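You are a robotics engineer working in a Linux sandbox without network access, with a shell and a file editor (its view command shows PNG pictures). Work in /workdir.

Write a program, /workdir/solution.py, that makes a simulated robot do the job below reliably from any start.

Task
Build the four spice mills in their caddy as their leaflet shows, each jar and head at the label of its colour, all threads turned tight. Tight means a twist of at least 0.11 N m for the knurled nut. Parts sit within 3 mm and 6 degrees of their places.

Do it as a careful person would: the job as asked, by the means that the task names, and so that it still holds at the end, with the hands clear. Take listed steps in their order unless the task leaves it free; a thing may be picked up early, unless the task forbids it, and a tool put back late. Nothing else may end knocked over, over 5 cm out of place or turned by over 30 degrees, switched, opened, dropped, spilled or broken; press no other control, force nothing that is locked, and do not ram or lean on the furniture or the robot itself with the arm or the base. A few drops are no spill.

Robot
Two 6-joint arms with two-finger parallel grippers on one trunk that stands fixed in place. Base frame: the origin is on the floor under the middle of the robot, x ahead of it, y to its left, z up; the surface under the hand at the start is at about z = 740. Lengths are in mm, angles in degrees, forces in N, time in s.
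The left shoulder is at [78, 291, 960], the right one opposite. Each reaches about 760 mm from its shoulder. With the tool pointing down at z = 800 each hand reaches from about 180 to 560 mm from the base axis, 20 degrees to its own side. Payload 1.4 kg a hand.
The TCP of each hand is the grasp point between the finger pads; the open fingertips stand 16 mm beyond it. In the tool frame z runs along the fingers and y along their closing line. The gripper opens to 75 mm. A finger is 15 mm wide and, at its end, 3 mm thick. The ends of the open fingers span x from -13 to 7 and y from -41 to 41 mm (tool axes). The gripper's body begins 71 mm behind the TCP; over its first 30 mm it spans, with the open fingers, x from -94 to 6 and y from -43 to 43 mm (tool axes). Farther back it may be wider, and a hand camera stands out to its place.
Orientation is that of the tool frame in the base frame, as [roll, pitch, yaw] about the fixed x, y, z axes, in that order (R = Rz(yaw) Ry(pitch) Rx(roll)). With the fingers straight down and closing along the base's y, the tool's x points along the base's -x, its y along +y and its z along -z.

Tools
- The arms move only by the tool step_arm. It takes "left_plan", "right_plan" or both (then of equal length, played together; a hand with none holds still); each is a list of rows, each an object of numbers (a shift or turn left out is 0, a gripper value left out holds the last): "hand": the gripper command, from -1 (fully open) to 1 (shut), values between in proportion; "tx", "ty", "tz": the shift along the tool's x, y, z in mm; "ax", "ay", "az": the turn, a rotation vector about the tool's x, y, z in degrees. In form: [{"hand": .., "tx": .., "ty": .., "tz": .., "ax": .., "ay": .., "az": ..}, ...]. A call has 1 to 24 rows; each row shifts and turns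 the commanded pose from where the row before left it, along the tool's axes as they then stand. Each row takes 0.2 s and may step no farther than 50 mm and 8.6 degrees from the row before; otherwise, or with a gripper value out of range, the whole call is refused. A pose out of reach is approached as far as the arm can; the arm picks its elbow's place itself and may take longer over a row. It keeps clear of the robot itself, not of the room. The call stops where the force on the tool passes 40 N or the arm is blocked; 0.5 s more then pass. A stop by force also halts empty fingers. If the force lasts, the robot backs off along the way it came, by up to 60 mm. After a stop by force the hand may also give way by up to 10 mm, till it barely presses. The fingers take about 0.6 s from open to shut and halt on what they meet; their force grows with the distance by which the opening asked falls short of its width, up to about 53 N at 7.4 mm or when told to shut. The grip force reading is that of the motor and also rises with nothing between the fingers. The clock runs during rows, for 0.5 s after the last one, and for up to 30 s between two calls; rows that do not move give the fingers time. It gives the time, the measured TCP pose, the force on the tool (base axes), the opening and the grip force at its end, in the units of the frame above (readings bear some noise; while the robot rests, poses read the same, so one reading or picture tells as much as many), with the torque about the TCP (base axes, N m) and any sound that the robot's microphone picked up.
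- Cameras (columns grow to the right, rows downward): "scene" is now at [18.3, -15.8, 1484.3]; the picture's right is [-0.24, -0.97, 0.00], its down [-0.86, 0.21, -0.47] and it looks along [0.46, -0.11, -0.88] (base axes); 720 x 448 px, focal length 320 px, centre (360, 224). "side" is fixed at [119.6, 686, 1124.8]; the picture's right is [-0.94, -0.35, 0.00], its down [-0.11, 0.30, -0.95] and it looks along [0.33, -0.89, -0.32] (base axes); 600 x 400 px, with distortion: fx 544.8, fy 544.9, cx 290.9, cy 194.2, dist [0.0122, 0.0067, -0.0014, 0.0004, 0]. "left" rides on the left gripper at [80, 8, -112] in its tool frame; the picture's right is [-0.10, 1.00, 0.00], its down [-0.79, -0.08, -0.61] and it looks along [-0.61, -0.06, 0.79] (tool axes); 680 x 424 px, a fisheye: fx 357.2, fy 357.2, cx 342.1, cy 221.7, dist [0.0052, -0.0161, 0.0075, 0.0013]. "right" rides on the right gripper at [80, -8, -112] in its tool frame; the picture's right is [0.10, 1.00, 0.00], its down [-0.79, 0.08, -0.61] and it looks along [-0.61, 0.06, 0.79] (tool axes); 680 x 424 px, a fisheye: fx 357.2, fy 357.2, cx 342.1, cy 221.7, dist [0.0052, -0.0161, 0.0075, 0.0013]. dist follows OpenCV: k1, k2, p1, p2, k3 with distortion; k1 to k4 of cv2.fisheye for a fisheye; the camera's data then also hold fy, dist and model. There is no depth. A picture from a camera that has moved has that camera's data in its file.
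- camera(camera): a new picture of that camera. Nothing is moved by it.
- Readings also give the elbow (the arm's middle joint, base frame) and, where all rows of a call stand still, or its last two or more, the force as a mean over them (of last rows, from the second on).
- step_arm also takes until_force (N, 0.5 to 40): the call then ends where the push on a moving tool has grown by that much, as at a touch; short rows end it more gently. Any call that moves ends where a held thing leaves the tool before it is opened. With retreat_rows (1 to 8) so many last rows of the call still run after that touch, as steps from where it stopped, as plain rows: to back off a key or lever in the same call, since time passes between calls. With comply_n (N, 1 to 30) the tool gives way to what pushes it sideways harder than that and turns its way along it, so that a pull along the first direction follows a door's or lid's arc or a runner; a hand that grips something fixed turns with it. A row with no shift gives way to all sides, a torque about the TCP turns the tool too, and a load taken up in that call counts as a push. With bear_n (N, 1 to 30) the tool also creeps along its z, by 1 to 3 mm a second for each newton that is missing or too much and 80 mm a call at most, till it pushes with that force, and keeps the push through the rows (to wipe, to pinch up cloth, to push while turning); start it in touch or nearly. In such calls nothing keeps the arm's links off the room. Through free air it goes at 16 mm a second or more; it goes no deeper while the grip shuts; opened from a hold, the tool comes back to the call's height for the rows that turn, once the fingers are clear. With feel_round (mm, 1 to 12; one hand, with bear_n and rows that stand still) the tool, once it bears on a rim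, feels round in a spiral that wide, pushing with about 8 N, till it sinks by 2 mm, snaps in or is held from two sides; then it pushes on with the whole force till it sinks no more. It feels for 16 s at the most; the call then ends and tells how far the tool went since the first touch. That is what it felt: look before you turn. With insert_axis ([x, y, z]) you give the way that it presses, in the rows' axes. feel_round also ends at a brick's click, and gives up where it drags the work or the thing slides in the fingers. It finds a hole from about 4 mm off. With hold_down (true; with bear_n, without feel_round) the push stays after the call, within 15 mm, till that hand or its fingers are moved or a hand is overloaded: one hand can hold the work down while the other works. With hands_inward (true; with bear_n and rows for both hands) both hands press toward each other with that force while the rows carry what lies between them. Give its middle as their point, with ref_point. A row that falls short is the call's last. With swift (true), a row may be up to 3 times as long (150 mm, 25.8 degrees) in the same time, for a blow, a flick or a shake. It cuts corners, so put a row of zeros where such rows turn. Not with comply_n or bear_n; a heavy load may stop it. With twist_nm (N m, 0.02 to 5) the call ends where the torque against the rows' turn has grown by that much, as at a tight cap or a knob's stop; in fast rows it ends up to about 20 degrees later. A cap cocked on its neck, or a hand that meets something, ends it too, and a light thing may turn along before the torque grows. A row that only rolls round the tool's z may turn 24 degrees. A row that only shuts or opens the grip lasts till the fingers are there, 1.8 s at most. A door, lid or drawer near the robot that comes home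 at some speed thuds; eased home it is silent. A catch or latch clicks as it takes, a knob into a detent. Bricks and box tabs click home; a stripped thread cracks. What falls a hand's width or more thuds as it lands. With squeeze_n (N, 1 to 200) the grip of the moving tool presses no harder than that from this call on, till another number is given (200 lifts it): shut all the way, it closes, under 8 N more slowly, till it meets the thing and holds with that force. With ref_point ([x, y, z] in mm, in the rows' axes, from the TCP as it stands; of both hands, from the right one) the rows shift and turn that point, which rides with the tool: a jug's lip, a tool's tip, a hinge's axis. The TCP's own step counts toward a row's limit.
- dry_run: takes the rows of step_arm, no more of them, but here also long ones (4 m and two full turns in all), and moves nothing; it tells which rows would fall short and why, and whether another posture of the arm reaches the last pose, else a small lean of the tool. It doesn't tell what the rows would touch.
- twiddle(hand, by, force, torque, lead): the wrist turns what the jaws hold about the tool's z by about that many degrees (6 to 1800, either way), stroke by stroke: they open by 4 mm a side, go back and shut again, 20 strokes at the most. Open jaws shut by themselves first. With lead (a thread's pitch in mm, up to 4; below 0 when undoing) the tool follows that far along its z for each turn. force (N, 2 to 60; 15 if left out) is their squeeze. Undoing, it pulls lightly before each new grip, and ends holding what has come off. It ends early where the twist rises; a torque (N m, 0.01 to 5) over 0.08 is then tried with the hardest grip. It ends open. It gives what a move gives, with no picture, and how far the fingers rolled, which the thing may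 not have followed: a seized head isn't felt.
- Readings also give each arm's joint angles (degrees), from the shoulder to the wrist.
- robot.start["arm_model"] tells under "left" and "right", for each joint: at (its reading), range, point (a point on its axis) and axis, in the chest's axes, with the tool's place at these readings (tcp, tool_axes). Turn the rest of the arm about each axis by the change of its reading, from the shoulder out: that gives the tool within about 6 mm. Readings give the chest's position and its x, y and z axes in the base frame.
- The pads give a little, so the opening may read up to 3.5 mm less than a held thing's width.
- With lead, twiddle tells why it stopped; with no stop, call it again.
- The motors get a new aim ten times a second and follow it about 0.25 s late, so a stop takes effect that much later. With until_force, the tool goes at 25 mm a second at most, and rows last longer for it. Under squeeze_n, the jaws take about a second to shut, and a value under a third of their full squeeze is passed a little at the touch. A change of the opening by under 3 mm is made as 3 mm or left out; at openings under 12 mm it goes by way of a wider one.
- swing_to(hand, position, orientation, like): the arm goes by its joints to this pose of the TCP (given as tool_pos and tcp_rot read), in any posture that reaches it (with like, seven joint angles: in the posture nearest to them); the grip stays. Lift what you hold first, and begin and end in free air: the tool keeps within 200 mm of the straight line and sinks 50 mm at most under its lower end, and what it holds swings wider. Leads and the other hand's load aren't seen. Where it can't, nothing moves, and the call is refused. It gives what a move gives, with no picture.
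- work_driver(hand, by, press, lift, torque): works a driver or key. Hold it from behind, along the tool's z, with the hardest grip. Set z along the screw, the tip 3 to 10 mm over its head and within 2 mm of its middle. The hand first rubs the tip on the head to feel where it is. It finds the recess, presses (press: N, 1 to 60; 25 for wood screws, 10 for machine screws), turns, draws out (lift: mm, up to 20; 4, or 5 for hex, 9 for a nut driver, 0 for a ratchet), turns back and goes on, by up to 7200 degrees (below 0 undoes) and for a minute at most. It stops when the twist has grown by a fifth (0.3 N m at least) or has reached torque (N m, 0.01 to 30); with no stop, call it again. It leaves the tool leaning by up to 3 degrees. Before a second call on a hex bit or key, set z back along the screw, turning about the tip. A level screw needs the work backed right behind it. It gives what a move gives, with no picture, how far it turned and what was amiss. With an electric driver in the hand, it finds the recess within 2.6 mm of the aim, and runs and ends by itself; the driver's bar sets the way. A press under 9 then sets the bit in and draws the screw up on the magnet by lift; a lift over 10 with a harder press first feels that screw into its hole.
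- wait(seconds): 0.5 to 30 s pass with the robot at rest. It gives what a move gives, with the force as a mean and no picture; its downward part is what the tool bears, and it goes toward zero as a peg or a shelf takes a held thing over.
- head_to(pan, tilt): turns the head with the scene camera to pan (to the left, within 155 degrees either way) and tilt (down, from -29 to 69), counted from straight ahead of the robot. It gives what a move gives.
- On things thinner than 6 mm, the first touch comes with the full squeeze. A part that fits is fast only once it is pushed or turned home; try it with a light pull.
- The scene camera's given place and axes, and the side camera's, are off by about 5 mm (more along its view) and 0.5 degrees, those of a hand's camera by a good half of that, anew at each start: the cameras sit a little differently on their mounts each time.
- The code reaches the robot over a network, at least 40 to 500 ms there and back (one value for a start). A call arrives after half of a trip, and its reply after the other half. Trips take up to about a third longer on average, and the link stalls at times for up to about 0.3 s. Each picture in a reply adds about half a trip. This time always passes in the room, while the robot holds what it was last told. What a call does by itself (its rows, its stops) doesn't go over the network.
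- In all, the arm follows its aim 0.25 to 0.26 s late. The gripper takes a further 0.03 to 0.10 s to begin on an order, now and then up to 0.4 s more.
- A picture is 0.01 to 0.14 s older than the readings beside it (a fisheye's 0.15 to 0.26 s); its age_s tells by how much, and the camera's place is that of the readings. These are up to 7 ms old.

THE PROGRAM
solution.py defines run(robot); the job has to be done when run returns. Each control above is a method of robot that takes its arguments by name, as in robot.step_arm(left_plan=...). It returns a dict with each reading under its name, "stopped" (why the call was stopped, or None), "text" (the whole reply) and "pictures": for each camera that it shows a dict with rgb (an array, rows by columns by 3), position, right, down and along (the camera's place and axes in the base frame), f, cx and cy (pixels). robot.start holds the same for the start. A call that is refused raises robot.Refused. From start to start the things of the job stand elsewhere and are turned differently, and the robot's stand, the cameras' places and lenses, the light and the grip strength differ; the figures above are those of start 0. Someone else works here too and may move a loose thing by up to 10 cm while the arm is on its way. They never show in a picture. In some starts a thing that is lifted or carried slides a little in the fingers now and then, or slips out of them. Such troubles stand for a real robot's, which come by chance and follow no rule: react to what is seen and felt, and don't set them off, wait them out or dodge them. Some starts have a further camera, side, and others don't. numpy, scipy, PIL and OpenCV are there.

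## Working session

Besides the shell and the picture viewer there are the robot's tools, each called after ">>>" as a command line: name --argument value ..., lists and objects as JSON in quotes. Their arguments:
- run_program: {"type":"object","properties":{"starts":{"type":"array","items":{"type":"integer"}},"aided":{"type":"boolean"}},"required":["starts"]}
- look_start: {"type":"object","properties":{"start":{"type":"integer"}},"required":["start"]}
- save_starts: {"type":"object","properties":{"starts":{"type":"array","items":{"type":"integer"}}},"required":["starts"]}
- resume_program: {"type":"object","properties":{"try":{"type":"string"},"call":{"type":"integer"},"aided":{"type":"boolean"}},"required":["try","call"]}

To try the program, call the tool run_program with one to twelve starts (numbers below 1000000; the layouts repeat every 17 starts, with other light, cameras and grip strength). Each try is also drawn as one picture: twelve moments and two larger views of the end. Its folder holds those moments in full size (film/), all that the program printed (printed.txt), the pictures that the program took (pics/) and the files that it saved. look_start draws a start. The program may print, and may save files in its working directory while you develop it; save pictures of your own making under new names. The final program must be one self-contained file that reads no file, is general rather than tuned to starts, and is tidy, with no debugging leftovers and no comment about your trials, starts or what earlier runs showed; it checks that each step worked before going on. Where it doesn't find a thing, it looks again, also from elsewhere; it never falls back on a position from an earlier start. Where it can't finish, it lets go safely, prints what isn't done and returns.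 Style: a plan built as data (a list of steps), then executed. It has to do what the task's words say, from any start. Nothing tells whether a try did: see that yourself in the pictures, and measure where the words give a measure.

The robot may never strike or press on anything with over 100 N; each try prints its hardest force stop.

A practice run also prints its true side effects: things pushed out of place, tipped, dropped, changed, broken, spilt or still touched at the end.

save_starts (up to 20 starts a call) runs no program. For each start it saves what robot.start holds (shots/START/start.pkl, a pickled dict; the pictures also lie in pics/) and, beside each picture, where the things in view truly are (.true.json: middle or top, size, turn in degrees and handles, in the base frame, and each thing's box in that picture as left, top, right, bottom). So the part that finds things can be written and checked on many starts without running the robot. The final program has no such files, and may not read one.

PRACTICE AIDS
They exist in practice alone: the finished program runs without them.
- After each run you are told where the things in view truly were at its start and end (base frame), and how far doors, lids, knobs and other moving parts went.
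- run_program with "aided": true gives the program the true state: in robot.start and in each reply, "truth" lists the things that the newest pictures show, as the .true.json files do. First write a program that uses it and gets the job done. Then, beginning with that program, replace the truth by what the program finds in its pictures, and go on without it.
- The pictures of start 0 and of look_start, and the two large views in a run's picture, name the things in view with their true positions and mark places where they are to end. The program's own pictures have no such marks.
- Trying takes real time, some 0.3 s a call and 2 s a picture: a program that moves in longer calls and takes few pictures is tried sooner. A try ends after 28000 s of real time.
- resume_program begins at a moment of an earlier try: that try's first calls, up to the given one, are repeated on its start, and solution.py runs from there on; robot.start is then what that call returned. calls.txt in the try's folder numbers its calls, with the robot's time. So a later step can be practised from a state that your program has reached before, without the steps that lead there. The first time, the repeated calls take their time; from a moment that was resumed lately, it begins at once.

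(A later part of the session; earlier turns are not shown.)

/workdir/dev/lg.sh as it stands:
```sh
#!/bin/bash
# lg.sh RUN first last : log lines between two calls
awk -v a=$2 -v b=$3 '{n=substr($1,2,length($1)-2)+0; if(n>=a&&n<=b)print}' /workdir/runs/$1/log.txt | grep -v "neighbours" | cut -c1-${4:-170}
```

```bash
cd /workdir/dev && for s in 0 2 13; do echo "== $s"; ./lg.sh 034_start$s 85 400 125 | grep -E "TIP|RIGHT|ASIDE|shut|TROUBLE|STOOD|candidate.*\] [01]\.[6-9]|candidate.*\] 1\.|load cone.* 0\.[0-9]* [0-9.]*$" | grep -v "jar" | sed 's/F\[.*Mz[-0-9.]*//' ; done
```

```text
== 0
[93] shut  w13.7 g21.8 
[94] TIP FAILED a pose lies out of the right arm's reach
[95] ASIDE cone 40 20.0 0.2 [363.25 -47.75 743.35] [0.27 0.21 0.94]
[106] TIP cone [ 370.75 -155.    740.  ] 3.2 [ 353.25 -127.75  749.  ] 30 40.0
[115] shut  w13.7 g21.8 
[119] load cone [ 0.46  0.09 -0.23] [0.04 0.63 0.  ] 0.97 13.7
[122] TROUBLE test
[150] candidate cone [ 363.4  -124.4   749.95] [ 0.86  0.5  -0.1 ] 1.06 7
[150] RIGHT cone [ 363.4  -124.4   749.95] 30 right lean 80 50.0 4.6 3.2 [373.25  12.25 744.9 ] False -2
[163] TROUBLE the right arm was stopped: stopped in row 2 (right hand): the held thing left the tool; the commanded pose is n
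[165] RIGHT cone [ 363.47 -123.89  748.82] 30 right lean 80 50.0 6.7 3.2 [373.25  12.25 744.9 ] False -2
[173] shut  w15.3 g25.1 
[177] TROUBLE the cone has swung in the fingers
[178] ASIDE cone 50 20.0 0.2 [ 383.25 -167.75  744.9 ] [0.46 0.19 0.87]
[183] load cone [-1.29  0.05 -0.83] [-0.03 -0.02  0.  ] 0.97 15.3
[190] STOOD cone [ 383.25 -167.75  740.  ] [0. 0. 1.]
[201] shut  w44.7 g27.2 
[210] TROUBLE test
[243] shut  w44.9 g26.2 
== 2
[91] shut  w13.4 g22.5 
[98] TROUBLE test
[124] candidate cone [ 399.26 -306.68  748.9 ] [ 0.99  0.01 -0.12] 0.94 7
[124] RIGHT cone [ 399.26 -306.68  748.9 ] 1 right lean 110 110 2.2 1.7 [323.96 135.8  750.27] True 120
[135] shut  w16.3 g22.0 
[140] load cone [-0.58  0.13 -0.21] [-0.    0.22  0.  ] 0.62 16.3
[142] load cone [-0.01  0.02  0.01] [ 0.02 -0.02  0.  ] 0.62 16.3
[149] RIGHT cone [323.96 135.8  750.27] 120 left lean -60 -30.0 2.4 3.0 [307.5   7.  744.9] False -3
[158] shut  w0.0 g0.2 
[158] TROUBLE the fingers did not get hold of the cone
[160] RIGHT cone [325.62 137.5  751.24] 123 left lean -60 -30.0 4.1 3.0 [307.5   7.  744.9] False -3
[166] shut  w0.0 g0.1 
[166] TROUBLE the fingers did not get hold of the cone
[168] RIGHT cone [327.16 132.05 752.82] 130 left lean -60 -30.0 5.4 3.0 [307.5   7.  744.9] False -3
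[178] shut  w0.6 g0.4 
[178] TROUBLE the fingers did not get hold of the cone
[181] RIGHT cone [330.05 127.82 752.5 ] 114 left lean -60 -30.0 8.6 3.0 [307.5   7.  744.9] False -3
[192] shut  w0.6 g0.1 
[192] TROUBLE the fingers did not get hold of the cone
[195] RIGHT cone [331.2  120.45 752.37] 98 left lean -70 -40.0 5.5 5.0 [277.5 -73.  744.9] False -3
[202] shut  w12.2 g20.5 
[204] TROUBLE the left arm was stopped: stopped in row 4 (left hand): the held thing left the tool; the commanded pose is now
[234] candidate cone [326.99 107.06 750.67] [ 0.1   0.99 -0.13] 1.24 6
[234] RIGHT cone [326.99 107.06 750.67] 84 right lean 110 110 2.2 1.7 [ 347.5  -125.93  750.27] True 90
[249] shut  w14.7 g21.6 
[253] load cone [ 0.59  0.36 -1.08] [0.01 0.19 0.  ] 0.7 14.7
[255] load cone [-0.05  0.15 -0.06] [ 0.02 -0.31 -0.  ] 0.59 14.7
[260] RIGHT cone [ 347.5  -125.93  750.27] 90 right lean 70 40.0 2.9 1.4 [387.5  27.  744.9] False -4
[266] shut  w14.1 g22.0 
[279] TROUBLE the cone does not get down to the table
[280] ASIDE cone 50 20.0 0.2 [ 387.5 -303.   744.9] [0.5  0.   0.87]
[282] load cone [-0.71 -0.01 -1.39] [-0.   -0.76 -0.  ] 0.92 13.4
== 13
[91] TIP cone [339.5   6.  740. ] 3.7 [300.5  -23.75 749.  ] 0 40.0
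[100] shut  w13.7 g22.0 
[107] TROUBLE test
[140] candidate cone [308.58 -27.47 752.45] [ 0.98  0.02 -0.17] 0.78 8
[140] RIGHT cone [308.58 -27.47 752.45] 1 right lean 80 50.0 3.7 2.6 [380.5   46.25 744.9 ] False -4
[150] shut  w0.0 g38.6 
[150] TROUBLE the fingers did not get hold of the cone
[152] RIGHT cone [309.51 -26.31 752.83] -1 right lean 80 50.0 5.6 2.6 [380.5   46.25 744.9 ] False -4
[159] shut  w15.2 g22.5 
[163] load cone [-2.1  -0.04 -1.44] [ 0.04 -0.64 -0.  ] 0.72 15.2
[165] TROUBLE the cone has swung in the fingers
[167] ASIDE cone 50 20.0 0.2 [ 360.5  -293.75  744.9 ] [0.5  0.   0.87]
[178] STOOD cone [ 360.5  -293.75  740.  ] [0. 0. 1.]
[178] TIP cone [525.   -90.25 740.  ] 3.4 [300.5  -23.75 749.  ] 105 40.0
[187] shut  w13.9 g21.2 
[191] load cone [-0.74  0.14  1.14] [ 0.02  0.61 -0.  ] 0.9 13.9
[194] TROUBLE test
[222] candidate cone [299.88 -11.52 751.5 ] [-0.22  0.97 -0.13] 0.92 7
[222] RIGHT cone [299.88 -11.52 751.5 ] 103 left lean -60 -30.0 2.2 2.9 [280.5    6.25 744.9 ] False -2
[231] shut  w14.0 g21.5 
[245] STOOD cone [280.5    6.25 740.  ] [0. 0. 1.]
[251] shut  w44.7 g29.1 
[258] TROUBLE test
[291] shut  w44.7 g28.3 
```

```bash
cd /workdir && cat build.sh && ls -la . src dev && wc -l src/*.py dev/head.py dev/main.py && cat dev/head.py dev/main.py
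```

```text
#!/bin/bash
# build.sh [RUN CALL] : dev helpers + library + dev/main.py (resumes from runs/RUN/state_CALL.pkl if given)
cd /workdir; cat dev/head.py src/[1-8]*.py ${MAIN:-dev/main.py} > solution.py
if [ -n "$1" ]; then echo "RESUME = ('$1', $2)" >> solution.py; else echo "RESUME = None" >> solution.py; fi
python -m py_compile solution.py
.:
total 168
drwxr-xr-x 10 agent agent   4096 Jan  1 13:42 .
drwxr-xr-x 22 root  root    4096 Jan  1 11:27 ..
drwxr-xr-x  2 agent agent   4096 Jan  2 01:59 __pycache__
-rwxr-xr-x  1 agent agent    340 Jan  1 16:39 build.sh
drwxr-xr-x  6 agent agent   4096 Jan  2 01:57 dev
-rw-r--r--  1 agent agent    593 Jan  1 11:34 mont.py
drwxr-xr-x  2 agent agent   4096 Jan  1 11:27 pics
drwxr-xr-x 96 agent agent   4096 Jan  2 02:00 runs
drwxr-xr-x 19 agent agent   4096 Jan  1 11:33 shots
-rw-r--r--  1 agent agent 109961 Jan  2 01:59 solution.py
drwxr-xr-x  2 agent agent   4096 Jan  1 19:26 src
drwxr-xr-x  3 agent agent   4096 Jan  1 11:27 start0
-rw-r--r--  1 agent agent    785 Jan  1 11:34 tab.py
drwxr-xr-x  2 agent agent   4096 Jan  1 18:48 v

dev:
total 440
drwxr-xr-x  6 agent agent 4096 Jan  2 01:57 .
drwxr-xr-x 10 agent agent 4096 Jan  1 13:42 ..
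-rw-r--r--  1 agent agent  650 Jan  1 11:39 an1.py
-rw-r--r--  1 agent agent  680 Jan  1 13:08 an3.py
-rw-r--r--  1 agent agent  431 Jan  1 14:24 b1.py
-rw-r--r--  1 agent agent  886 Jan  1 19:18 b2.py
-rw-r--r--  1 agent agent 4866 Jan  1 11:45 ba0.py
-rw-r--r--  1 agent agent 2137 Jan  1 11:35 base0.py
-rw-r--r--  1 agent agent  335 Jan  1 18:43 c1.py
-rw-r--r--  1 agent agent 1324 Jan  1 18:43 c2.py
-rw-r--r--  1 agent agent  675 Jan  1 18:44 c3.py
-rw-r--r--  1 agent agent  795 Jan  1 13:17 cal1.py
-rw-r--r--  1 agent agent 4144 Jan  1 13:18 cal2.py
-rw-r--r--  1 agent agent 1305 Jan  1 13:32 cal3.py
-rw-r--r--  1 agent agent  706 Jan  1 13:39 cal4.py
-rw-r--r--  1 agent agent 1489 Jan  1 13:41 cal5.py
-rw-r--r--  1 agent agent 1624 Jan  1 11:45 cam.py
-rw-r--r--  1 agent agent 1407 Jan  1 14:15 d1.py
-rw-r--r--  1 agent agent 1348 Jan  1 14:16 d2.py
-rw-r--r--  1 agent agent  924 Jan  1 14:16 d3.py
-rw-r--r--  1 agent agent 3313 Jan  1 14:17 d4.py
-rw-r--r--  1 agent agent  907 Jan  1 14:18 d5.py
-rw-r--r--  1 agent agent 1092 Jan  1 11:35 e1.py
-rw-r--r--  1 agent agent 2490 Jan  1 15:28 e10.py
-rw-r--r--  1 agent agent 1887 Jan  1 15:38 e11.py
-rw-r--r--  1 agent agent 2022 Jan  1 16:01 e12.py
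-rw-r--r--  1 agent agent 1214 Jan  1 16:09 e13.py
-rw-r--r--  1 agent agent 1066 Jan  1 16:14 e14.py
-rw-r--r--  1 agent agent 1860 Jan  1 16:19 e15.py
-rw-r--r--  1 agent agent 1607 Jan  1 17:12 e16.py
-rw-r--r--  1 agent agent 1644 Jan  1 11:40 e2.py
-rw-r--r--  1 agent agent 1791 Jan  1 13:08 e3.py
-rw-r--r--  1 agent agent 1492 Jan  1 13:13 e4.py
-rw-r--r--  1 agent agent 1956 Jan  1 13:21 e5.py
-rw-r--r--  1 agent agent 3025 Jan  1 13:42 e6.py
-rw-r--r--  1 agent agent  266 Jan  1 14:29 e7.py
-rw-r--r--  1 agent agent 1925 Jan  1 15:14 e8.py
-rw-r--r--  1 agent agent 2519 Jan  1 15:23 e9.py
-rw-r--r--  1 agent agent  383 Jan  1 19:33 ed.py
-rw-r--r--  1 agent agent  588 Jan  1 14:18 f1.py
-rw-r--r--  1 agent agent 1393 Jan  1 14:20 f2.py
-rw-r--r--  1 agent agent 2959 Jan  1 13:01 fit0.py
-rw-r--r--  1 agent agent  774 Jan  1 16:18 fr1.py
-rw-r--r--  1 agent agent  610 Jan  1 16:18 fr2.py
-rw-r--r--  1 agent agent 1398 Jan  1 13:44 g1.py
-rw-r--r--  1 agent agent  700 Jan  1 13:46 g2.py
-rw-r--r--  1 agent agent 1324 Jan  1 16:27 h1.py
-rw-r--r--  1 agent agent  591 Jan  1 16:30 h2.py
-rw-r--r--  1 agent agent 3244 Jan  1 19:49 head.py
-rw-r--r--  1 agent agent  789 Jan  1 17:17 j1.py
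-rw-r--r--  1 agent agent 1094 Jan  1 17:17 j2.py
-rw-r--r--  1 agent agent 1935 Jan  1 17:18 j3.py
-rw-r--r--  1 agent agent 1231 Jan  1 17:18 j4.py
-rw-r--r--  1 agent agent  570 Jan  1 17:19 j5.py
-rw-r--r--  1 agent agent 1953 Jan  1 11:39 kin.py
-rw-r--r--  1 agent agent  972 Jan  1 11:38 kin0.py
-rw-r--r--  1 agent agent  991 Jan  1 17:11 l1.py
-rw-r--r--  1 agent agent  903 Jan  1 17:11 l2.py
-rw-r--r--  1 agent agent  814 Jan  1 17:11 l3.py
-rw-r--r--  1 agent agent  519 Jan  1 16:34 lf.py
-rwxr-xr-x  1 agent agent  208 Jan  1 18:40 lg.sh
-rw-r--r--  1 agent agent 2695 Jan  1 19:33 lib.py
-rw-r--r--  1 agent agent 1232 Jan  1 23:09 ly.py
-rw-r--r--  1 agent agent  757 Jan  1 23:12 ly2.py
-rw-r--r--  1 agent agent 1023 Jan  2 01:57 ly3.py
-rw-r--r--  1 agent agent  748 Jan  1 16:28 m1.py
-rw-r--r--  1 agent agent 2593 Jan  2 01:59 m_drop.py
-rw-r--r--  1 agent agent  516 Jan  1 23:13 m_lie.py
-rw-r--r--  1 agent agent  678 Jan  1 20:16 main.py
-rw-r--r--  1 agent agent  866 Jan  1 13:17 o1.py
-rw-r--r--  1 agent agent  426 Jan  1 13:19 o2.py
-rw-r--r--  1 agent agent 1667 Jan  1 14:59 p1.py
-rw-r--r--  1 agent agent 1142 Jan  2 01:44 p2.py
-rw-r--r--  1 agent agent 1254 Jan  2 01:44 p3.py
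-rw-r--r--  1 agent agent  919 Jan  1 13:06 plot.py
-rw-r--r--  1 agent agent  315 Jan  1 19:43 pr.py
-rw-r--r--  1 agent agent  708 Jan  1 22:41 q1.py
-rw-r--r--  1 agent agent  460 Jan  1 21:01 q2.py
-rw-r--r--  1 agent agent 1094 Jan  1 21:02 q3.py
-rw-r--r--  1 agent agent 1361 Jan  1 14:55 s1.py
-rw-r--r--  1 agent agent 1309 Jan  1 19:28 s2.py
-rw-r--r--  1 agent agent  489 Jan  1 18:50 sm.py
-rw-r--r--  1 agent agent  509 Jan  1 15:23 sn.py
drwxr-xr-x  2 agent agent 4096 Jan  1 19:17 src_022b
drwxr-xr-x  2 agent agent 4096 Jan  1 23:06 src_025
drwxr-xr-x  2 agent agent 4096 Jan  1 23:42 src_032
drwxr-xr-x  2 agent agent 4096 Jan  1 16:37 src_old
-rw-r--r--  1 agent agent 1469 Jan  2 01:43 st.py
-rw-r--r--  1 agent agent  549 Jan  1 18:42 st1.py
-rw-r--r--  1 agent agent  796 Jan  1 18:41 t1.py
-rw-r--r--  1 agent agent  345 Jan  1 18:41 t2.py
-rw-r--r--  1 agent agent 1161 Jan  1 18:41 t3.py
-rw-r--r--  1 agent agent  740 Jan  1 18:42 t4.py
-rw-r--r--  1 agent agent 1396 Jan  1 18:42 t5.py
-rw-r--r--  1 agent agent  628 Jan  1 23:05 tw.py
-rw-r--r--  1 agent agent  831 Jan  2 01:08 tw2.py
-rw-r--r--  1 agent agent 1062 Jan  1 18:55 w1.py
-rw-r--r--  1 agent agent  803 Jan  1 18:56 w2.py
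-rw-r--r--  1 agent agent  843 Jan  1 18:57 w3.py
-rw-r--r--  1 agent agent 1465 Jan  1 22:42 w4.py
-rw-r--r--  1 agent agent  718 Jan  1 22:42 w5.py
-rw-r--r--  1 agent agent 1313 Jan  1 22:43 w6.py
-rw-r--r--  1 agent agent  287 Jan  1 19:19 w7.py
-rw-r--r--  1 agent agent  864 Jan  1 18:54 z1.py
-rw-r--r--  1 agent agent  772 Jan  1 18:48 z2.py
-rw-r--r--  1 agent agent  988 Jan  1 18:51 z3.py
-rw-r--r--  1 agent agent 1022 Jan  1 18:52 z4.py
-rw-r--r--  1 agent agent 1502 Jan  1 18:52 z5.py

src:
total 132
drwxr-xr-x  2 agent agent  4096 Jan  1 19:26 .
drwxr-xr-x 10 agent agent  4096 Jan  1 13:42 ..
-rw-r--r--  1 agent agent  5721 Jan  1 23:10 10_geom.py
-rw-r--r--  1 agent agent 14143 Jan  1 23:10 20_arm.py
-rw-r--r--  1 agent agent  5189 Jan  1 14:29 30_calib.py
-rw-r--r--  1 agent agent  4306 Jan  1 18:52 40_shapes.py
-rw-r--r--  1 agent agent 16030 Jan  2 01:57 45_find.py
-rw-r--r--  1 agent agent  6680 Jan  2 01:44 50_room.py
-rw-r--r--  1 agent agent 10061 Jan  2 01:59 55_plan.py
-rw-r--r--  1 agent agent 12299 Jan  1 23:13 60_job.py
-rw-r--r--  1 agent agent 18436 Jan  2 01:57 70_skills.py
-rw-r--r--  1 agent agent 11245 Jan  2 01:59 80_steps.py
   136 src/10_geom.py
   278 src/20_arm.py
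    87 src/30_calib.py
   100 src/40_shapes.py
   316 src/45_find.py
   120 src/50_room.py
   183 src/55_plan.py
   215 src/60_job.py
   359 src/70_skills.py
   239 src/80_steps.py
    61 dev/head.py
    16 dev/main.py
  2110 total
import pickle, os, copy, time as _time
import numpy as np
np.set_printoptions(precision=2, suppress=True, linewidth=220, legacy='1.25')
DEV = {'calls': 0, 'n': 0}
def note(*a):
    if DEV.get('quiet'): return
    if DEV.get('stdout'): print(*a); return
    with open('log.txt', 'a') as f: print(f"[{DEV['calls']}]", *a, file=f)
class Counted:
    def __init__(s, r): s.r = r; s.start = r.start; s.Refused = r.Refused
    def __getattr__(s, k):
        f = getattr(s.r, k)
        def g(**kw):
            out = f(**kw); DEV['calls'] += 1; return out
        return g
def slim(v):
    return {k: x for k, x in vars(v).items() if k not in ('field', 'mask')}
def freeze(o):
    "object graph -> plain data, so that it can be read under another module name"
    import io
    class P(pickle.Pickler):
        def persistent_id(s, x):
            if isinstance(x, type) and x.__name__ in ('Thing', 'Arm', 'Chain', 'Room', 'Hands', 'Job', 'View', 'Grip', 'Mill'): return x.__name__
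            if type(x).__name__ in ('Counted', 'FakeRobot', 'SimRobot'): return 'robot'
    b = io.BytesIO(); P(b).dump(o); return b.getvalue()
def thaw(data, robot=None):
    import io
    class U(pickle.Unpickler):
        def persistent_load(s, k): return robot if k == 'robot' else (globals().get('Job', globals()['Hands']) if k == 'Hands' else globals()[k])
    return U(io.BytesIO(data)).load()
def checkpoint(job):
    open(f"state_{DEV['calls']:04d}.pkl", 'wb').write(freeze(job))
    pickle.dump(DEV.get('trace', []), open('trace.pkl', 'wb'))
def snap(tag, view, *things):
    "picture with outlines"
    import cv2
    os.makedirs('snaps', exist_ok=True); DEV['n'] += 1
    U = []
    for t in things:
        pts, _ = outline(OUTLINES[t.kind], (view.place - t.place) @ t.axes); U.append(view.project(t.place + pts @ t.axes.T))
    c = (U[0].min(0) + U[0].max(0)) / 2; r = max(60, (U[0].max(0) - U[0].min(0)).max() * .75)
    s = 330 / (2 * r); M = np.array([[-s, 0, 165 + s * c[0]], [0, -s, 165 + s * c[1]]])
    im = cv2.warpAffine((255 * (view.rgb / 255.) ** .7).astype(np.uint8), M, (330, 330), flags=cv2.INTER_CUBIC)[..., ::-1].copy()
    for u, col in zip(U, ((0, 255, 255), (255, 0, 255), (0, 255, 0), (255, 255, 0))):
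        for p in u @ M[:, :2].T + M[:, 2]:
            if np.abs(p).max() < 1000: cv2.circle(im, (int(p[0] * 16), int(p[1] * 16)), 10, col, -1, cv2.LINE_AA, 4)
    cv2.putText(im, f"{DEV['calls']} {tag}", (3, 12), 0, .42, (0, 255, 0))
    name = f"snaps/{DEV['calls']:04d}_{DEV['n']:03d}_{tag.replace(' ', '_')}"
    cv2.imwrite(name + '.png', im)
    open(name + '.pkl', 'wb').write(freeze((slim(view), things)))
def resume(robot, run, call):
    DEV['calls'] = call
    job = thaw(open(f'/workdir/runs/{run}/state_{call:04d}.pkl', 'rb').read(), Counted(robot))
    if run.startswith('022'):
        for a in job.arms.values(): a.friction, a.mass = np.ones(6), 0.0
        job.room.area = AREA
    return job
def felt(arm):
    r = arm.reply; s = arm.side
    extra = [k + str(v) for k, v in r.items() if not (k.startswith(('left', 'right', 'chest', 'head')) or k in ('time', 'text', 'pictures', 'stopped'))]
    return f"F{np.array(r[s + '_ft_force'])} Mz{r[s + '_moment'][2]} w{arm.width} g{r[s + '_grasp_force']} {extra or ''}"


def run(robot):
    job = resume(robot, *RESUME) if RESUME else Job(Counted(robot)); first = job.step if RESUME else 0
    t0 = _time.time()
    try:
        for job.step in range(first, len(PLAN)):
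            checkpoint(job)
            note('STEP', job.step, PLAN[job.step], 'robot time', job.arms['right'].reply['time'], 'real', round(_time.time() - t0))
            job.perform(*PLAN[job.step])
    except Trouble as trouble:
        note('GAVE UP', trouble)
        job.give_up()
        print("Not done:", len(job.undone()))
    else:
        checkpoint(job); note('DONE', 'robot time', job.arms['right'].reply['time'], 'real', round(_time.time() - t0)); print('done')
```

```bash
cd /workdir && cat src/10_geom.py src/20_arm.py
```

```text
import copy
import itertools
from collections import namedtuple

import cv2
import numpy as np
from scipy import ndimage, sparse
from scipy.optimize import linear_sum_assignment
from scipy.spatial.transform import Rotation

DEG = np.pi / 180
UP = np.array([0.0, 0.0, 1.0])


# ---------------------------------------------------------------- geometry

def turn(vector):
    """Rotation matrices of rotation vectors (radians)."""
    vector = np.array(vector, float)
    return Rotation.from_rotvec(vector.reshape(-1, 3)).as_matrix().reshape(vector.shape + (3,))


def turn_of(matrix):
    return Rotation.from_matrix(matrix).as_rotvec()


def wrap(angle, period=2 * np.pi):
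    return (angle + period / 2) % period - period / 2


def unit(v):
    return v / (np.linalg.norm(v, axis=-1, keepdims=True) + 1e-12)


def about_z(angle):
    return turn(np.multiply.outer(angle, UP))


def lattice(*axes):
    return np.stack(np.meshgrid(*axes, indexing="ij"), -1).reshape(-1, len(axes))


def span(half, step):
    return np.arange(-int(half / step), int(half / step) + 1) * step


def attitude(yaw, lean=0.0):
    """Tool axes for fingers that point down, lean toward the heading `yaw` and close level."""
    yaw, lean = np.broadcast_arrays(yaw, lean)
    angles = np.stack([yaw, np.pi - lean], -1)
    return Rotation.from_euler("ZY", angles).as_matrix()


class Chain:
    """Kinematics of one arm, from the robot's own arm model."""

    SQUARE = np.radians([0, 0, 90, 90, 90, 0])

    def __init__(self, start, side):
        model = start["arm_model"][side]
        self.joints = [i for i, axis in enumerate(model["axis"]) if any(axis)]
        self.limits = np.radians(np.array(model["range"])[self.joints])
        self.zero = np.radians(np.array(model["at"])[self.joints])
        chest = np.array(start["chest position"], float)
        self.points = np.array(model["point"])[self.joints] + chest
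        self.axes = unit(np.array(model["axis"])[self.joints])
        self.tcp = np.array(model["tcp"]) + chest
        self.tilt, self.shift = np.eye(3), np.zeros(3)
        self.tool = Rotation.from_matrix(np.array(model["tool_axes"]).T).as_matrix()
        tcp, tool, points, axes = self.frames(self.SQUARE)
        self.tcp, self.tool, self.points, self.axes = tcp, tool.round(), points, axes.round()
        self.zero = self.SQUARE
        self.points[:, 1] = self.tcp[1] = points[0, 1]
        self.signs = self.axes.sum(1)
        wrist = np.array([points[5, 0], points[0, 1], points[4, 2]])
        self.wrist = self.tool.T @ (wrist - self.tcp)
        self.drop = points[3, 2] - wrist[2]

    def frames(self, q):
        """TCP, tool axes, joint points and joint axes at joint angles q."""
        steps = turn(self.axes * (q - self.zero)[:, None])
        rot, shift, points, axes = self.tilt, self.shift, [], []
        for point, axis, step in zip(self.points, self.axes, steps):
            points.append(rot @ point + shift)
            axes.append(rot @ axis)
            shift = shift + rot @ (point - step @ point)
            rot = rot @ step
        return rot @ self.tcp + shift, rot @ self.tool, np.array(points), np.array(axes)

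    def pose(self, q):
        return self.frames(q)[:2]

    def jacobian(self, q):
        tcp, _, points, axes = self.frames(q)
        return np.vstack([np.cross(axes, tcp - points).T, axes.T])

    def solve(self, tcp, rot):
        """Joint angles for one pose or many; not a number where out of reach."""
        base, shoulder, elbow, pitch = self.points[:4]
        tcp, rot = (tcp - self.shift) @ self.tilt, self.tilt.T @ rot
        wrist = tcp + rot @ self.wrist - base
        heading = np.arctan2(wrist[..., 1], wrist[..., 0])
        local = turn(-heading[..., None] * UP) @ rot @ self.tool.T
        bend = np.arctan2(local[..., 0, 2], local[..., 2, 2])
        sway = -np.arcsin(np.clip(local[..., 1, 2], -1, 1))
        roll = np.arctan2(local[..., 1, 0], local[..., 1, 1])
        out = np.hypot(wrist[..., 0], wrist[..., 1]) + self.drop * np.sin(bend) - (shoulder - base)[0]
        up = wrist[..., 2] + self.drop * np.cos(bend) - (shoulder - base)[2]
        upper, fore = np.linalg.norm(elbow - shoulder), np.linalg.norm(pitch - elbow)
        kink = np.arctan2((pitch - elbow)[0], (pitch - elbow)[2])
        with np.errstate(invalid="ignore"):
            fold = np.arccos((out ** 2 + up ** 2 - upper ** 2 - fore ** 2) / (2 * upper * fore))
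        lift = np.arctan2(out, up) - np.arctan2(fore * np.sin(fold), upper + fore * np.cos(fold))
        angles = [heading, lift, fold - kink, wrap(bend - lift - fold + kink), sway, roll]
        return self.SQUARE + np.stack(angles, -1) * self.signs

    def shoulder(self):
        return self.tilt @ self.points[1] + self.shift

    def knuckle(self, tcp, rot):
        """The middle of the motor that juts out of the wrist, ahead of the arm and square to the tool."""
        wrist = tcp + rot @ self.wrist
        return wrist + 56 * unit(np.cross(rot[..., 2], np.cross(UP, wrist - self.points[0])))

    def weight(self, q, load=0.0):
        """Torque (N m) that gravity puts on each joint, with `load` kg in the hand."""
        tcp, rot, points, axes = self.frames(q)
        wrist = tcp + rot @ self.wrist
        lumps = [((points[1] + points[2]) / 2, 1.4, 2), ((points[2] + points[3]) / 2, 1.0, 3),
                 ((points[3] + wrist) / 2, 0.45, 4), (wrist + 20 * rot[:, 2], 0.4, 5),
                 (wrist + rot @ [15, 0, 75], 0.7, 6), (tcp, load, 6)]
        lever = np.cross(axes, UP)
        torque = np.zeros(6)
        for place, mass, carried_by in lumps:
            torque[:carried_by] += 9.81e-3 * mass * ((place - points) * lever).sum(1)[:carried_by]
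        return torque


# ---------------------------------------------------------------- cameras

def hand_pieces(width):
    """Corners (tool frame) of the convex pieces of the gripper that its camera sees."""
    finger = np.array([(4.5, 0, 16.5), (4.5, 3, 16.5), (-9, 0, 16.5), (-9, 3, 16.5), (-36, 0, -23), (4.5, 11, -12)])
    root = np.array([(4.5, 0, -12), (4.5, 11, -12), (-36, 0, -23), (4.5, 25, -50), (4.5, 28, -66), (4.5, 0, -66), (-75, 0, -56)])
    body = np.array([(x, y, z) for x in (-90, 5) for y in (-62, 62) for z in (-63, -110)], float)
    return [(piece + [0, width / 2, 0]) * [1, side, 1] for piece in (finger, root) for side in (1, -1)] + [body]


class View:
    """A picture with its lens and the camera's place."""

    def __init__(self, picture, place=None, axes=None):
        self.rgb = picture["rgb"]
        self.focal = np.array([picture["f"], picture.get("fy", picture["f"])])
        self.centre = np.array([picture["cx"], picture["cy"]])
        self.fisheye = picture["dist"] if picture.get("model") == "fisheye" else None
        given = np.array([picture["right"], picture["down"], picture["along"]]).T
        self.place = np.array(picture["position"]) if place is None else place
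        self.axes = Rotation.from_matrix(given).as_matrix() if axes is None else axes

    def bent(self, angle):
        k, square = self.fisheye, angle * angle
        return 1 + square * (k[0] + square * (k[1] + square * (k[2] + square * k[3])))

    def pixels(self, local):
        """Pixels of points given in the camera's axes."""
        if self.fisheye is None:
            return local[..., :2] / np.maximum(local[..., 2:], 1e-6) * self.focal + self.centre
        radius = np.hypot(local[..., 0], local[..., 1]) + 1e-9
        angle = np.arctan2(radius, local[..., 2])
        return local[..., :2] * (angle * self.bent(angle) / radius)[..., None] * self.focal + self.centre

    def project(self, points):
        return self.pixels((np.asarray(points) - self.place) @ self.axes)

    def bearings(self, pixels):
        """Unit rays, in the camera's axes, through pixels."""
        flat = (np.asarray(pixels, float) - self.centre) / self.focal
        radius = np.linalg.norm(flat, axis=-1, keepdims=True) + 1e-12
        angle = np.arctan(radius) if self.fisheye is None else radius
        for _ in range(0 if self.fisheye is None else 5):
            angle = radius / self.bent(angle)
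        return np.concatenate([flat * np.sin(angle) / radius, np.cos(angle)], -1)

    def edges(self):
        if not hasattr(self, "field"):
            self.field = edge_field(self.rgb)
        return self.field

    def softened(self):
        """The same view with broader edges, for a rough search."""
        view = copy.copy(self)
        view.field = edge_field(self.rgb, 2.5, 8.0, 0.015)
        return view

    def clear(self):
        """Mask of the picture's part that the hand does not cover."""
        if not hasattr(self, "mask"):
            self.mask = np.zeros(self.rgb.shape[:2], np.uint8)
            self.mask[3:-3, 3:-3] = 255
            for piece in hand_pieces(self.width):
                corners = piece[:, None] + np.linspace(0, 1, 6)[:, None, None, None] * (piece - piece[:, None])
                pixels = self.project(self.tcp + corners.reshape(-1, 3) @ self.tool.T)
                cv2.fillPoly(self.mask, [cv2.convexHull(pixels.round().astype(np.int32))], 0)
            self.mask = cv2.erode(self.mask, np.ones((7, 7), np.uint8))
        return self.mask

    def shows(self, pixels):
        return sample(self.clear(), pixels.reshape(-1, 1, 2) if pixels.ndim < 3 else pixels).reshape(pixels.shape[:-1]) > 127

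    def on_level(self, pixels, height):
        rays = self.bearings(pixels) @ self.axes.T
        return self.place + rays * (height - self.place[2]) / rays[..., 2:]


# ---------------------------------------------------------------- arms

STRAIGHT = 13.8 * DEG


class Trouble(Exception):
    """A step went otherwise than planned."""


class Arm:
    """One arm, steered by where its hand truly is: offsets, sag, play and friction are allowed for."""

    # A moving joint trails its command by STICK; for each N m of weight it trails by RUB more and sinks by DROOP,
    # and for each N m of load it sinks by GIVE.
    STICK = np.radians([0.43, 0.6, 0.65, 1.07, 0.94, 0.82])
    RUB = np.radians([0.0, 0.115, 0.08, 0.3, 0.0, 0.4])
    DROOP = np.radians([0.0, 0.03, 0.04, 0.0, 0.0, 0.0])
    GIVE = np.radians([0.72, 0.72, 0.72, 5.7, 5.7, 5.7])
    # A link bends away from its motor by SAG (for each N m) and has PLAY.
    SAG = np.radians([0.0, 0.04, 0.07, 0.35, 0.52, 0.35])
    PLAY = np.radians([0.18, 0.1, 0.06, 0.08, 0.16, 0.1])
    PLAY_WIDTH = np.radians([0.1, 0.4, 0.4, 0.5, 0.4, 0.3])

    def __init__(self, robot, side):
        self.robot, self.side = robot, side
        self.motors = Chain(robot.start, side)
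        self.chain = Chain(robot.start, side)
        self.offsets = np.zeros(6)
        self.friction, self.mass = np.ones(6), 0.0
        self.read(robot.start)
        self.command = self.q.copy()
        self.aim = self.reading
        outward = 1 if side == "left" else -1
        self.aside = np.array([260.0, 470 * outward, 1010]), attitude(0.3 * outward, 15 * DEG)
        camera = View(robot.start["pictures"][side])
        tcp, rot = self.reading
        self.mount = rot.T @ (camera.place - tcp), rot.T @ camera.axes

    def read(self, reply):
        self.reply = reply
        rot = Rotation.from_euler("xyz", reply[self.side + "_tcp_rot"], degrees=True).as_matrix()
        self.reading = np.array(reply[self.side + "_tool_pos"], float), rot
        self.q = self.motors.solve(*self.reading)
        self.width = reply[self.side + "_grip_width"]

    def yielding(self, q, lag):
        """How far the links stand from the motors' readings, apart from the fixed offsets."""
        return self.SAG * self.chain.weight(q, self.mass) - self.PLAY * np.tanh(lag / self.PLAY_WIDTH)

    def links(self):
        return self.q + self.offsets + self.yielding(self.q, self.command - self.q)

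    def pose(self):
        return self.chain.pose(self.links())

    def look(self):
        tcp, rot = self.pose()
        picture = self.robot.camera(camera=self.side)["pictures"][self.side]
        view = View(picture, tcp + rot @ self.mount[0], rot @ self.mount[1])
        view.side, view.width, view.joints = self.side, self.width, self.links() - self.offsets
        view.tcp, view.tool = tcp, rot
        view.raw = self.q, self.command - self.q  #DEV
        return view

    def send(self, commands, hand=None, **options):
        """Play joint commands as rows of the tool, rounded as the robot rounds them."""
        rows, last, moving = [], self.command, np.any(np.array(commands) != self.command)
        for command in commands:
            (here, now), (there, then) = self.motors.pose(last), self.motors.pose(command)
            parts = int(max(np.linalg.norm(there - here) / 42, np.linalg.norm(turn_of(now.T @ then)) / DEG / 7.5)) + 1
            for share in np.arange(1, parts + 1) / parts:
                tcp, rot = self.motors.pose(last + (command - last) * share)
                place, axes = self.aim
                shift, swing = (axes.T @ (tcp - place)).round(1), (turn_of(axes.T @ rot) / DEG).round(2)
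                rows.append(dict(zip(("tx", "ty", "tz", "ax", "ay", "az"), [*shift.tolist(), *swing.tolist()])))
                self.aim = place + axes @ shift, axes @ turn(swing * DEG)
            last = command
        if hand is not None:
            rows[0]["hand"] = float(hand)
        self.command = last
        for first in range(0, len(rows), 24):
            self.read(self.robot.step_arm(**{self.side + "_plan": rows[first:first + 24]}, **options))
            stopped, short = self.reply["stopped"], "out of reach" in self.reply["text"]
            if stopped or short:
                note('STOP', self.reply['text'])  #DEV
                self.hold_still()
            if stopped or (short and moving):
                raise Trouble(f"the {self.side} arm was stopped: {stopped or 'a pose is out of reach'}")

    def anchor(self):
        """Tell the robot the commanded pose outright, for a stop of either arm makes it forget the sum of the rows."""
        angles = Rotation.from_matrix(self.aim[1]).as_euler("xyz", degrees=True)
        try:
            self.read(self.robot.swing_to(hand=self.side, position=self.aim[0].tolist(), orientation=angles.tolist(),
                                          like=self.reply[self.side + "_joint angles"]))
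        except self.robot.Refused:
            note('ANCHOR REFUSED')  #DEV
            pass

    def hold_still(self):
        """Make the pose that the motors read the commanded one."""
        self.command, self.aim = self.q.copy(), self.reading
        self.anchor()

    def band(self, q):
        """The middle and the half width of the band within which a joint's command leaves it at rest."""
        own, whole = self.chain.weight(q), self.chain.weight(q, self.mass)
        return -self.DROOP * own - self.GIVE * (whole - own), self.friction * (self.STICK + self.RUB * np.abs(whole))

    def follow(self, path, hand=None, free=True, urge=0.0):
        """Draw the links along a path of true joint angles; in free air, learn how far each joint trails.

        A joint that is stuck beyond its band keeps the share `urge` of that surplus.
        """
        commands, start, lag, way = [], self.links(), self.command - self.q, np.zeros(6)
        last, stuck = start, lag - self.band(start)[0]
        for goal in path:
            moving = np.abs(goal - last) > 0.03 * DEG
            way, last = np.where(moving, np.sign(goal - last), way), np.where(moving, goal, last)
            middle, half = self.band(last)
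            lag = np.where(way, middle + way * (half + urge * np.maximum(way * stuck - half, 0)), lag)
            commands.append(last - self.offsets - self.yielding(last, lag) + lag)
        before = self.q, self.command  #DEV
        self.send(commands, hand)
        DEV.setdefault('trace', []).append((self.side, DEV['calls'], *before, self.q, self.command, np.array(commands), way, lag, free, self.width))  #DEV
        if free:
            ratio = np.clip(way * (self.command - self.q - middle) / half, 0.5, 1.6)
            self.friction = np.clip(self.friction * np.where(way * (last - start) > DEG, ratio ** 0.12, 1), 0.6, 1.6)

    def sweep(self, *goals, hand=None):
        """Go through true joint angles, all joints together, and ease into the last."""
        path = [self.links()]
        for goal in goals:
            count = int(np.abs(goal - path[-1]).max() / DEG / 5) + 1
            path += list(np.linspace(path[-1], goal, count + 1)[1:])
        before, end = path[-2:]
        self.follow(path[1:-1] + [end + (before - end) * share for share in (0.4, 0.12, 0, 0)], hand, free=False)

    def ranges(self):
        """The least and the greatest true joint angles that can be commanded with the elbow well bent."""
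        low, high = self.chain.limits.T + self.offsets + np.array([[3], [-3]]) * DEG
        low[2] = STRAIGHT + self.offsets[2] + 12 * DEG
        return low, high

    def reaches(self, q, margin=3.0):
        low, high = self.ranges()
        return ((q > low + margin * DEG) & (q < high - margin * DEG)).all(-1)

    def serves(self, tcp, rot):
        """Which poses the arm reaches with some degrees and millimetres to spare."""
        farther = tcp + 8 * unit(tcp - self.chain.shoulder())
        return self.reaches(self.chain.solve(tcp, rot)) & self.reaches(self.chain.solve(farther, rot), 1.5)

    def joints_for(self, tcp, rot):
        q = self.chain.solve(tcp, rot)
        if not self.reaches(q, 0.0).all():
            raise Trouble(f"a pose lies out of the {self.side} arm's reach")
        return q

    def glide(self, tcp, rot, pace=8.0, free=True):
        """Go straight to a true pose, `pace` mm a row, and ease into it."""
        here, now = self.pose()
        swing = turn_of(rot @ now.T)
        count = int(max(np.linalg.norm(tcp - here), np.linalg.norm(swing) * 150) / pace) + 1
        shares = np.r_[np.arange(1, count), count - 0.3, count, count][:, None] / count
        self.follow(self.joints_for(here + shares * (tcp - here), turn(shares * swing) @ now), free=free)

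    def miss(self, place, rot, point):
        """How far a point of the tool is from a place (mm), and the tool from some axes (degrees)."""
        here, now = self.pose()
        return np.r_[place - here - now @ point, turn_of(rot @ now.T) / DEG]

    def steer(self, place, rot, point, free=True, pace=1.2):
        """One short move of a point of the tool to a place, by only those joints that are worth their jitter."""
        q, scale = self.links(), 1 / np.array([0.5, 0.5, 1.0, 1.2, 1.2, 2.0])
        error = self.miss(place, rot, point)
        slopes = self.chain.jacobian(q)
        slopes[:3] += np.cross(slopes[3:].T, self.pose()[1] @ point).T
        slopes[3:] /= DEG
        slopes, wanted, choices = slopes * scale[:, None], error * scale, []
        for used in lattice(*[(0, 1)] * 6)[1:]:
            step = np.linalg.lstsq(slopes * used, wanted, rcond=None)[0]
            jitter = used * np.where(step * (self.command - self.q - self.band(q)[0]) > 0, 0.08, 0.17) * DEG
            choices.append((((wanted - slopes @ step) ** 2).sum() + ((slopes * jitter) ** 2).sum(), step))
        step = min(choices, key=lambda choice: choice[0])[1]
        count = int(np.linalg.norm(error[:3]) / pace) + 2
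        self.follow(q + step * np.minimum(np.arange(1, count + 2) / count, 1)[:, None], free=False, urge=0.5 * free)

    def settle(self, place, rot, point, within=(0.7, 0.7, 1.2, 1.5, 1.5, 2.5), tries=4):
        for _ in range(tries):
            if (np.abs(self.miss(place, rot, point)) < within).all():
                break
            self.steer(place, rot, point)

    def open(self, width):
        self.send([self.command] * 2, hand=np.clip(1 - width / 37.5, -1, 1))

    def shut(self, force):
        self.send([self.command] * 2, hand=1, squeeze_n=force)
```

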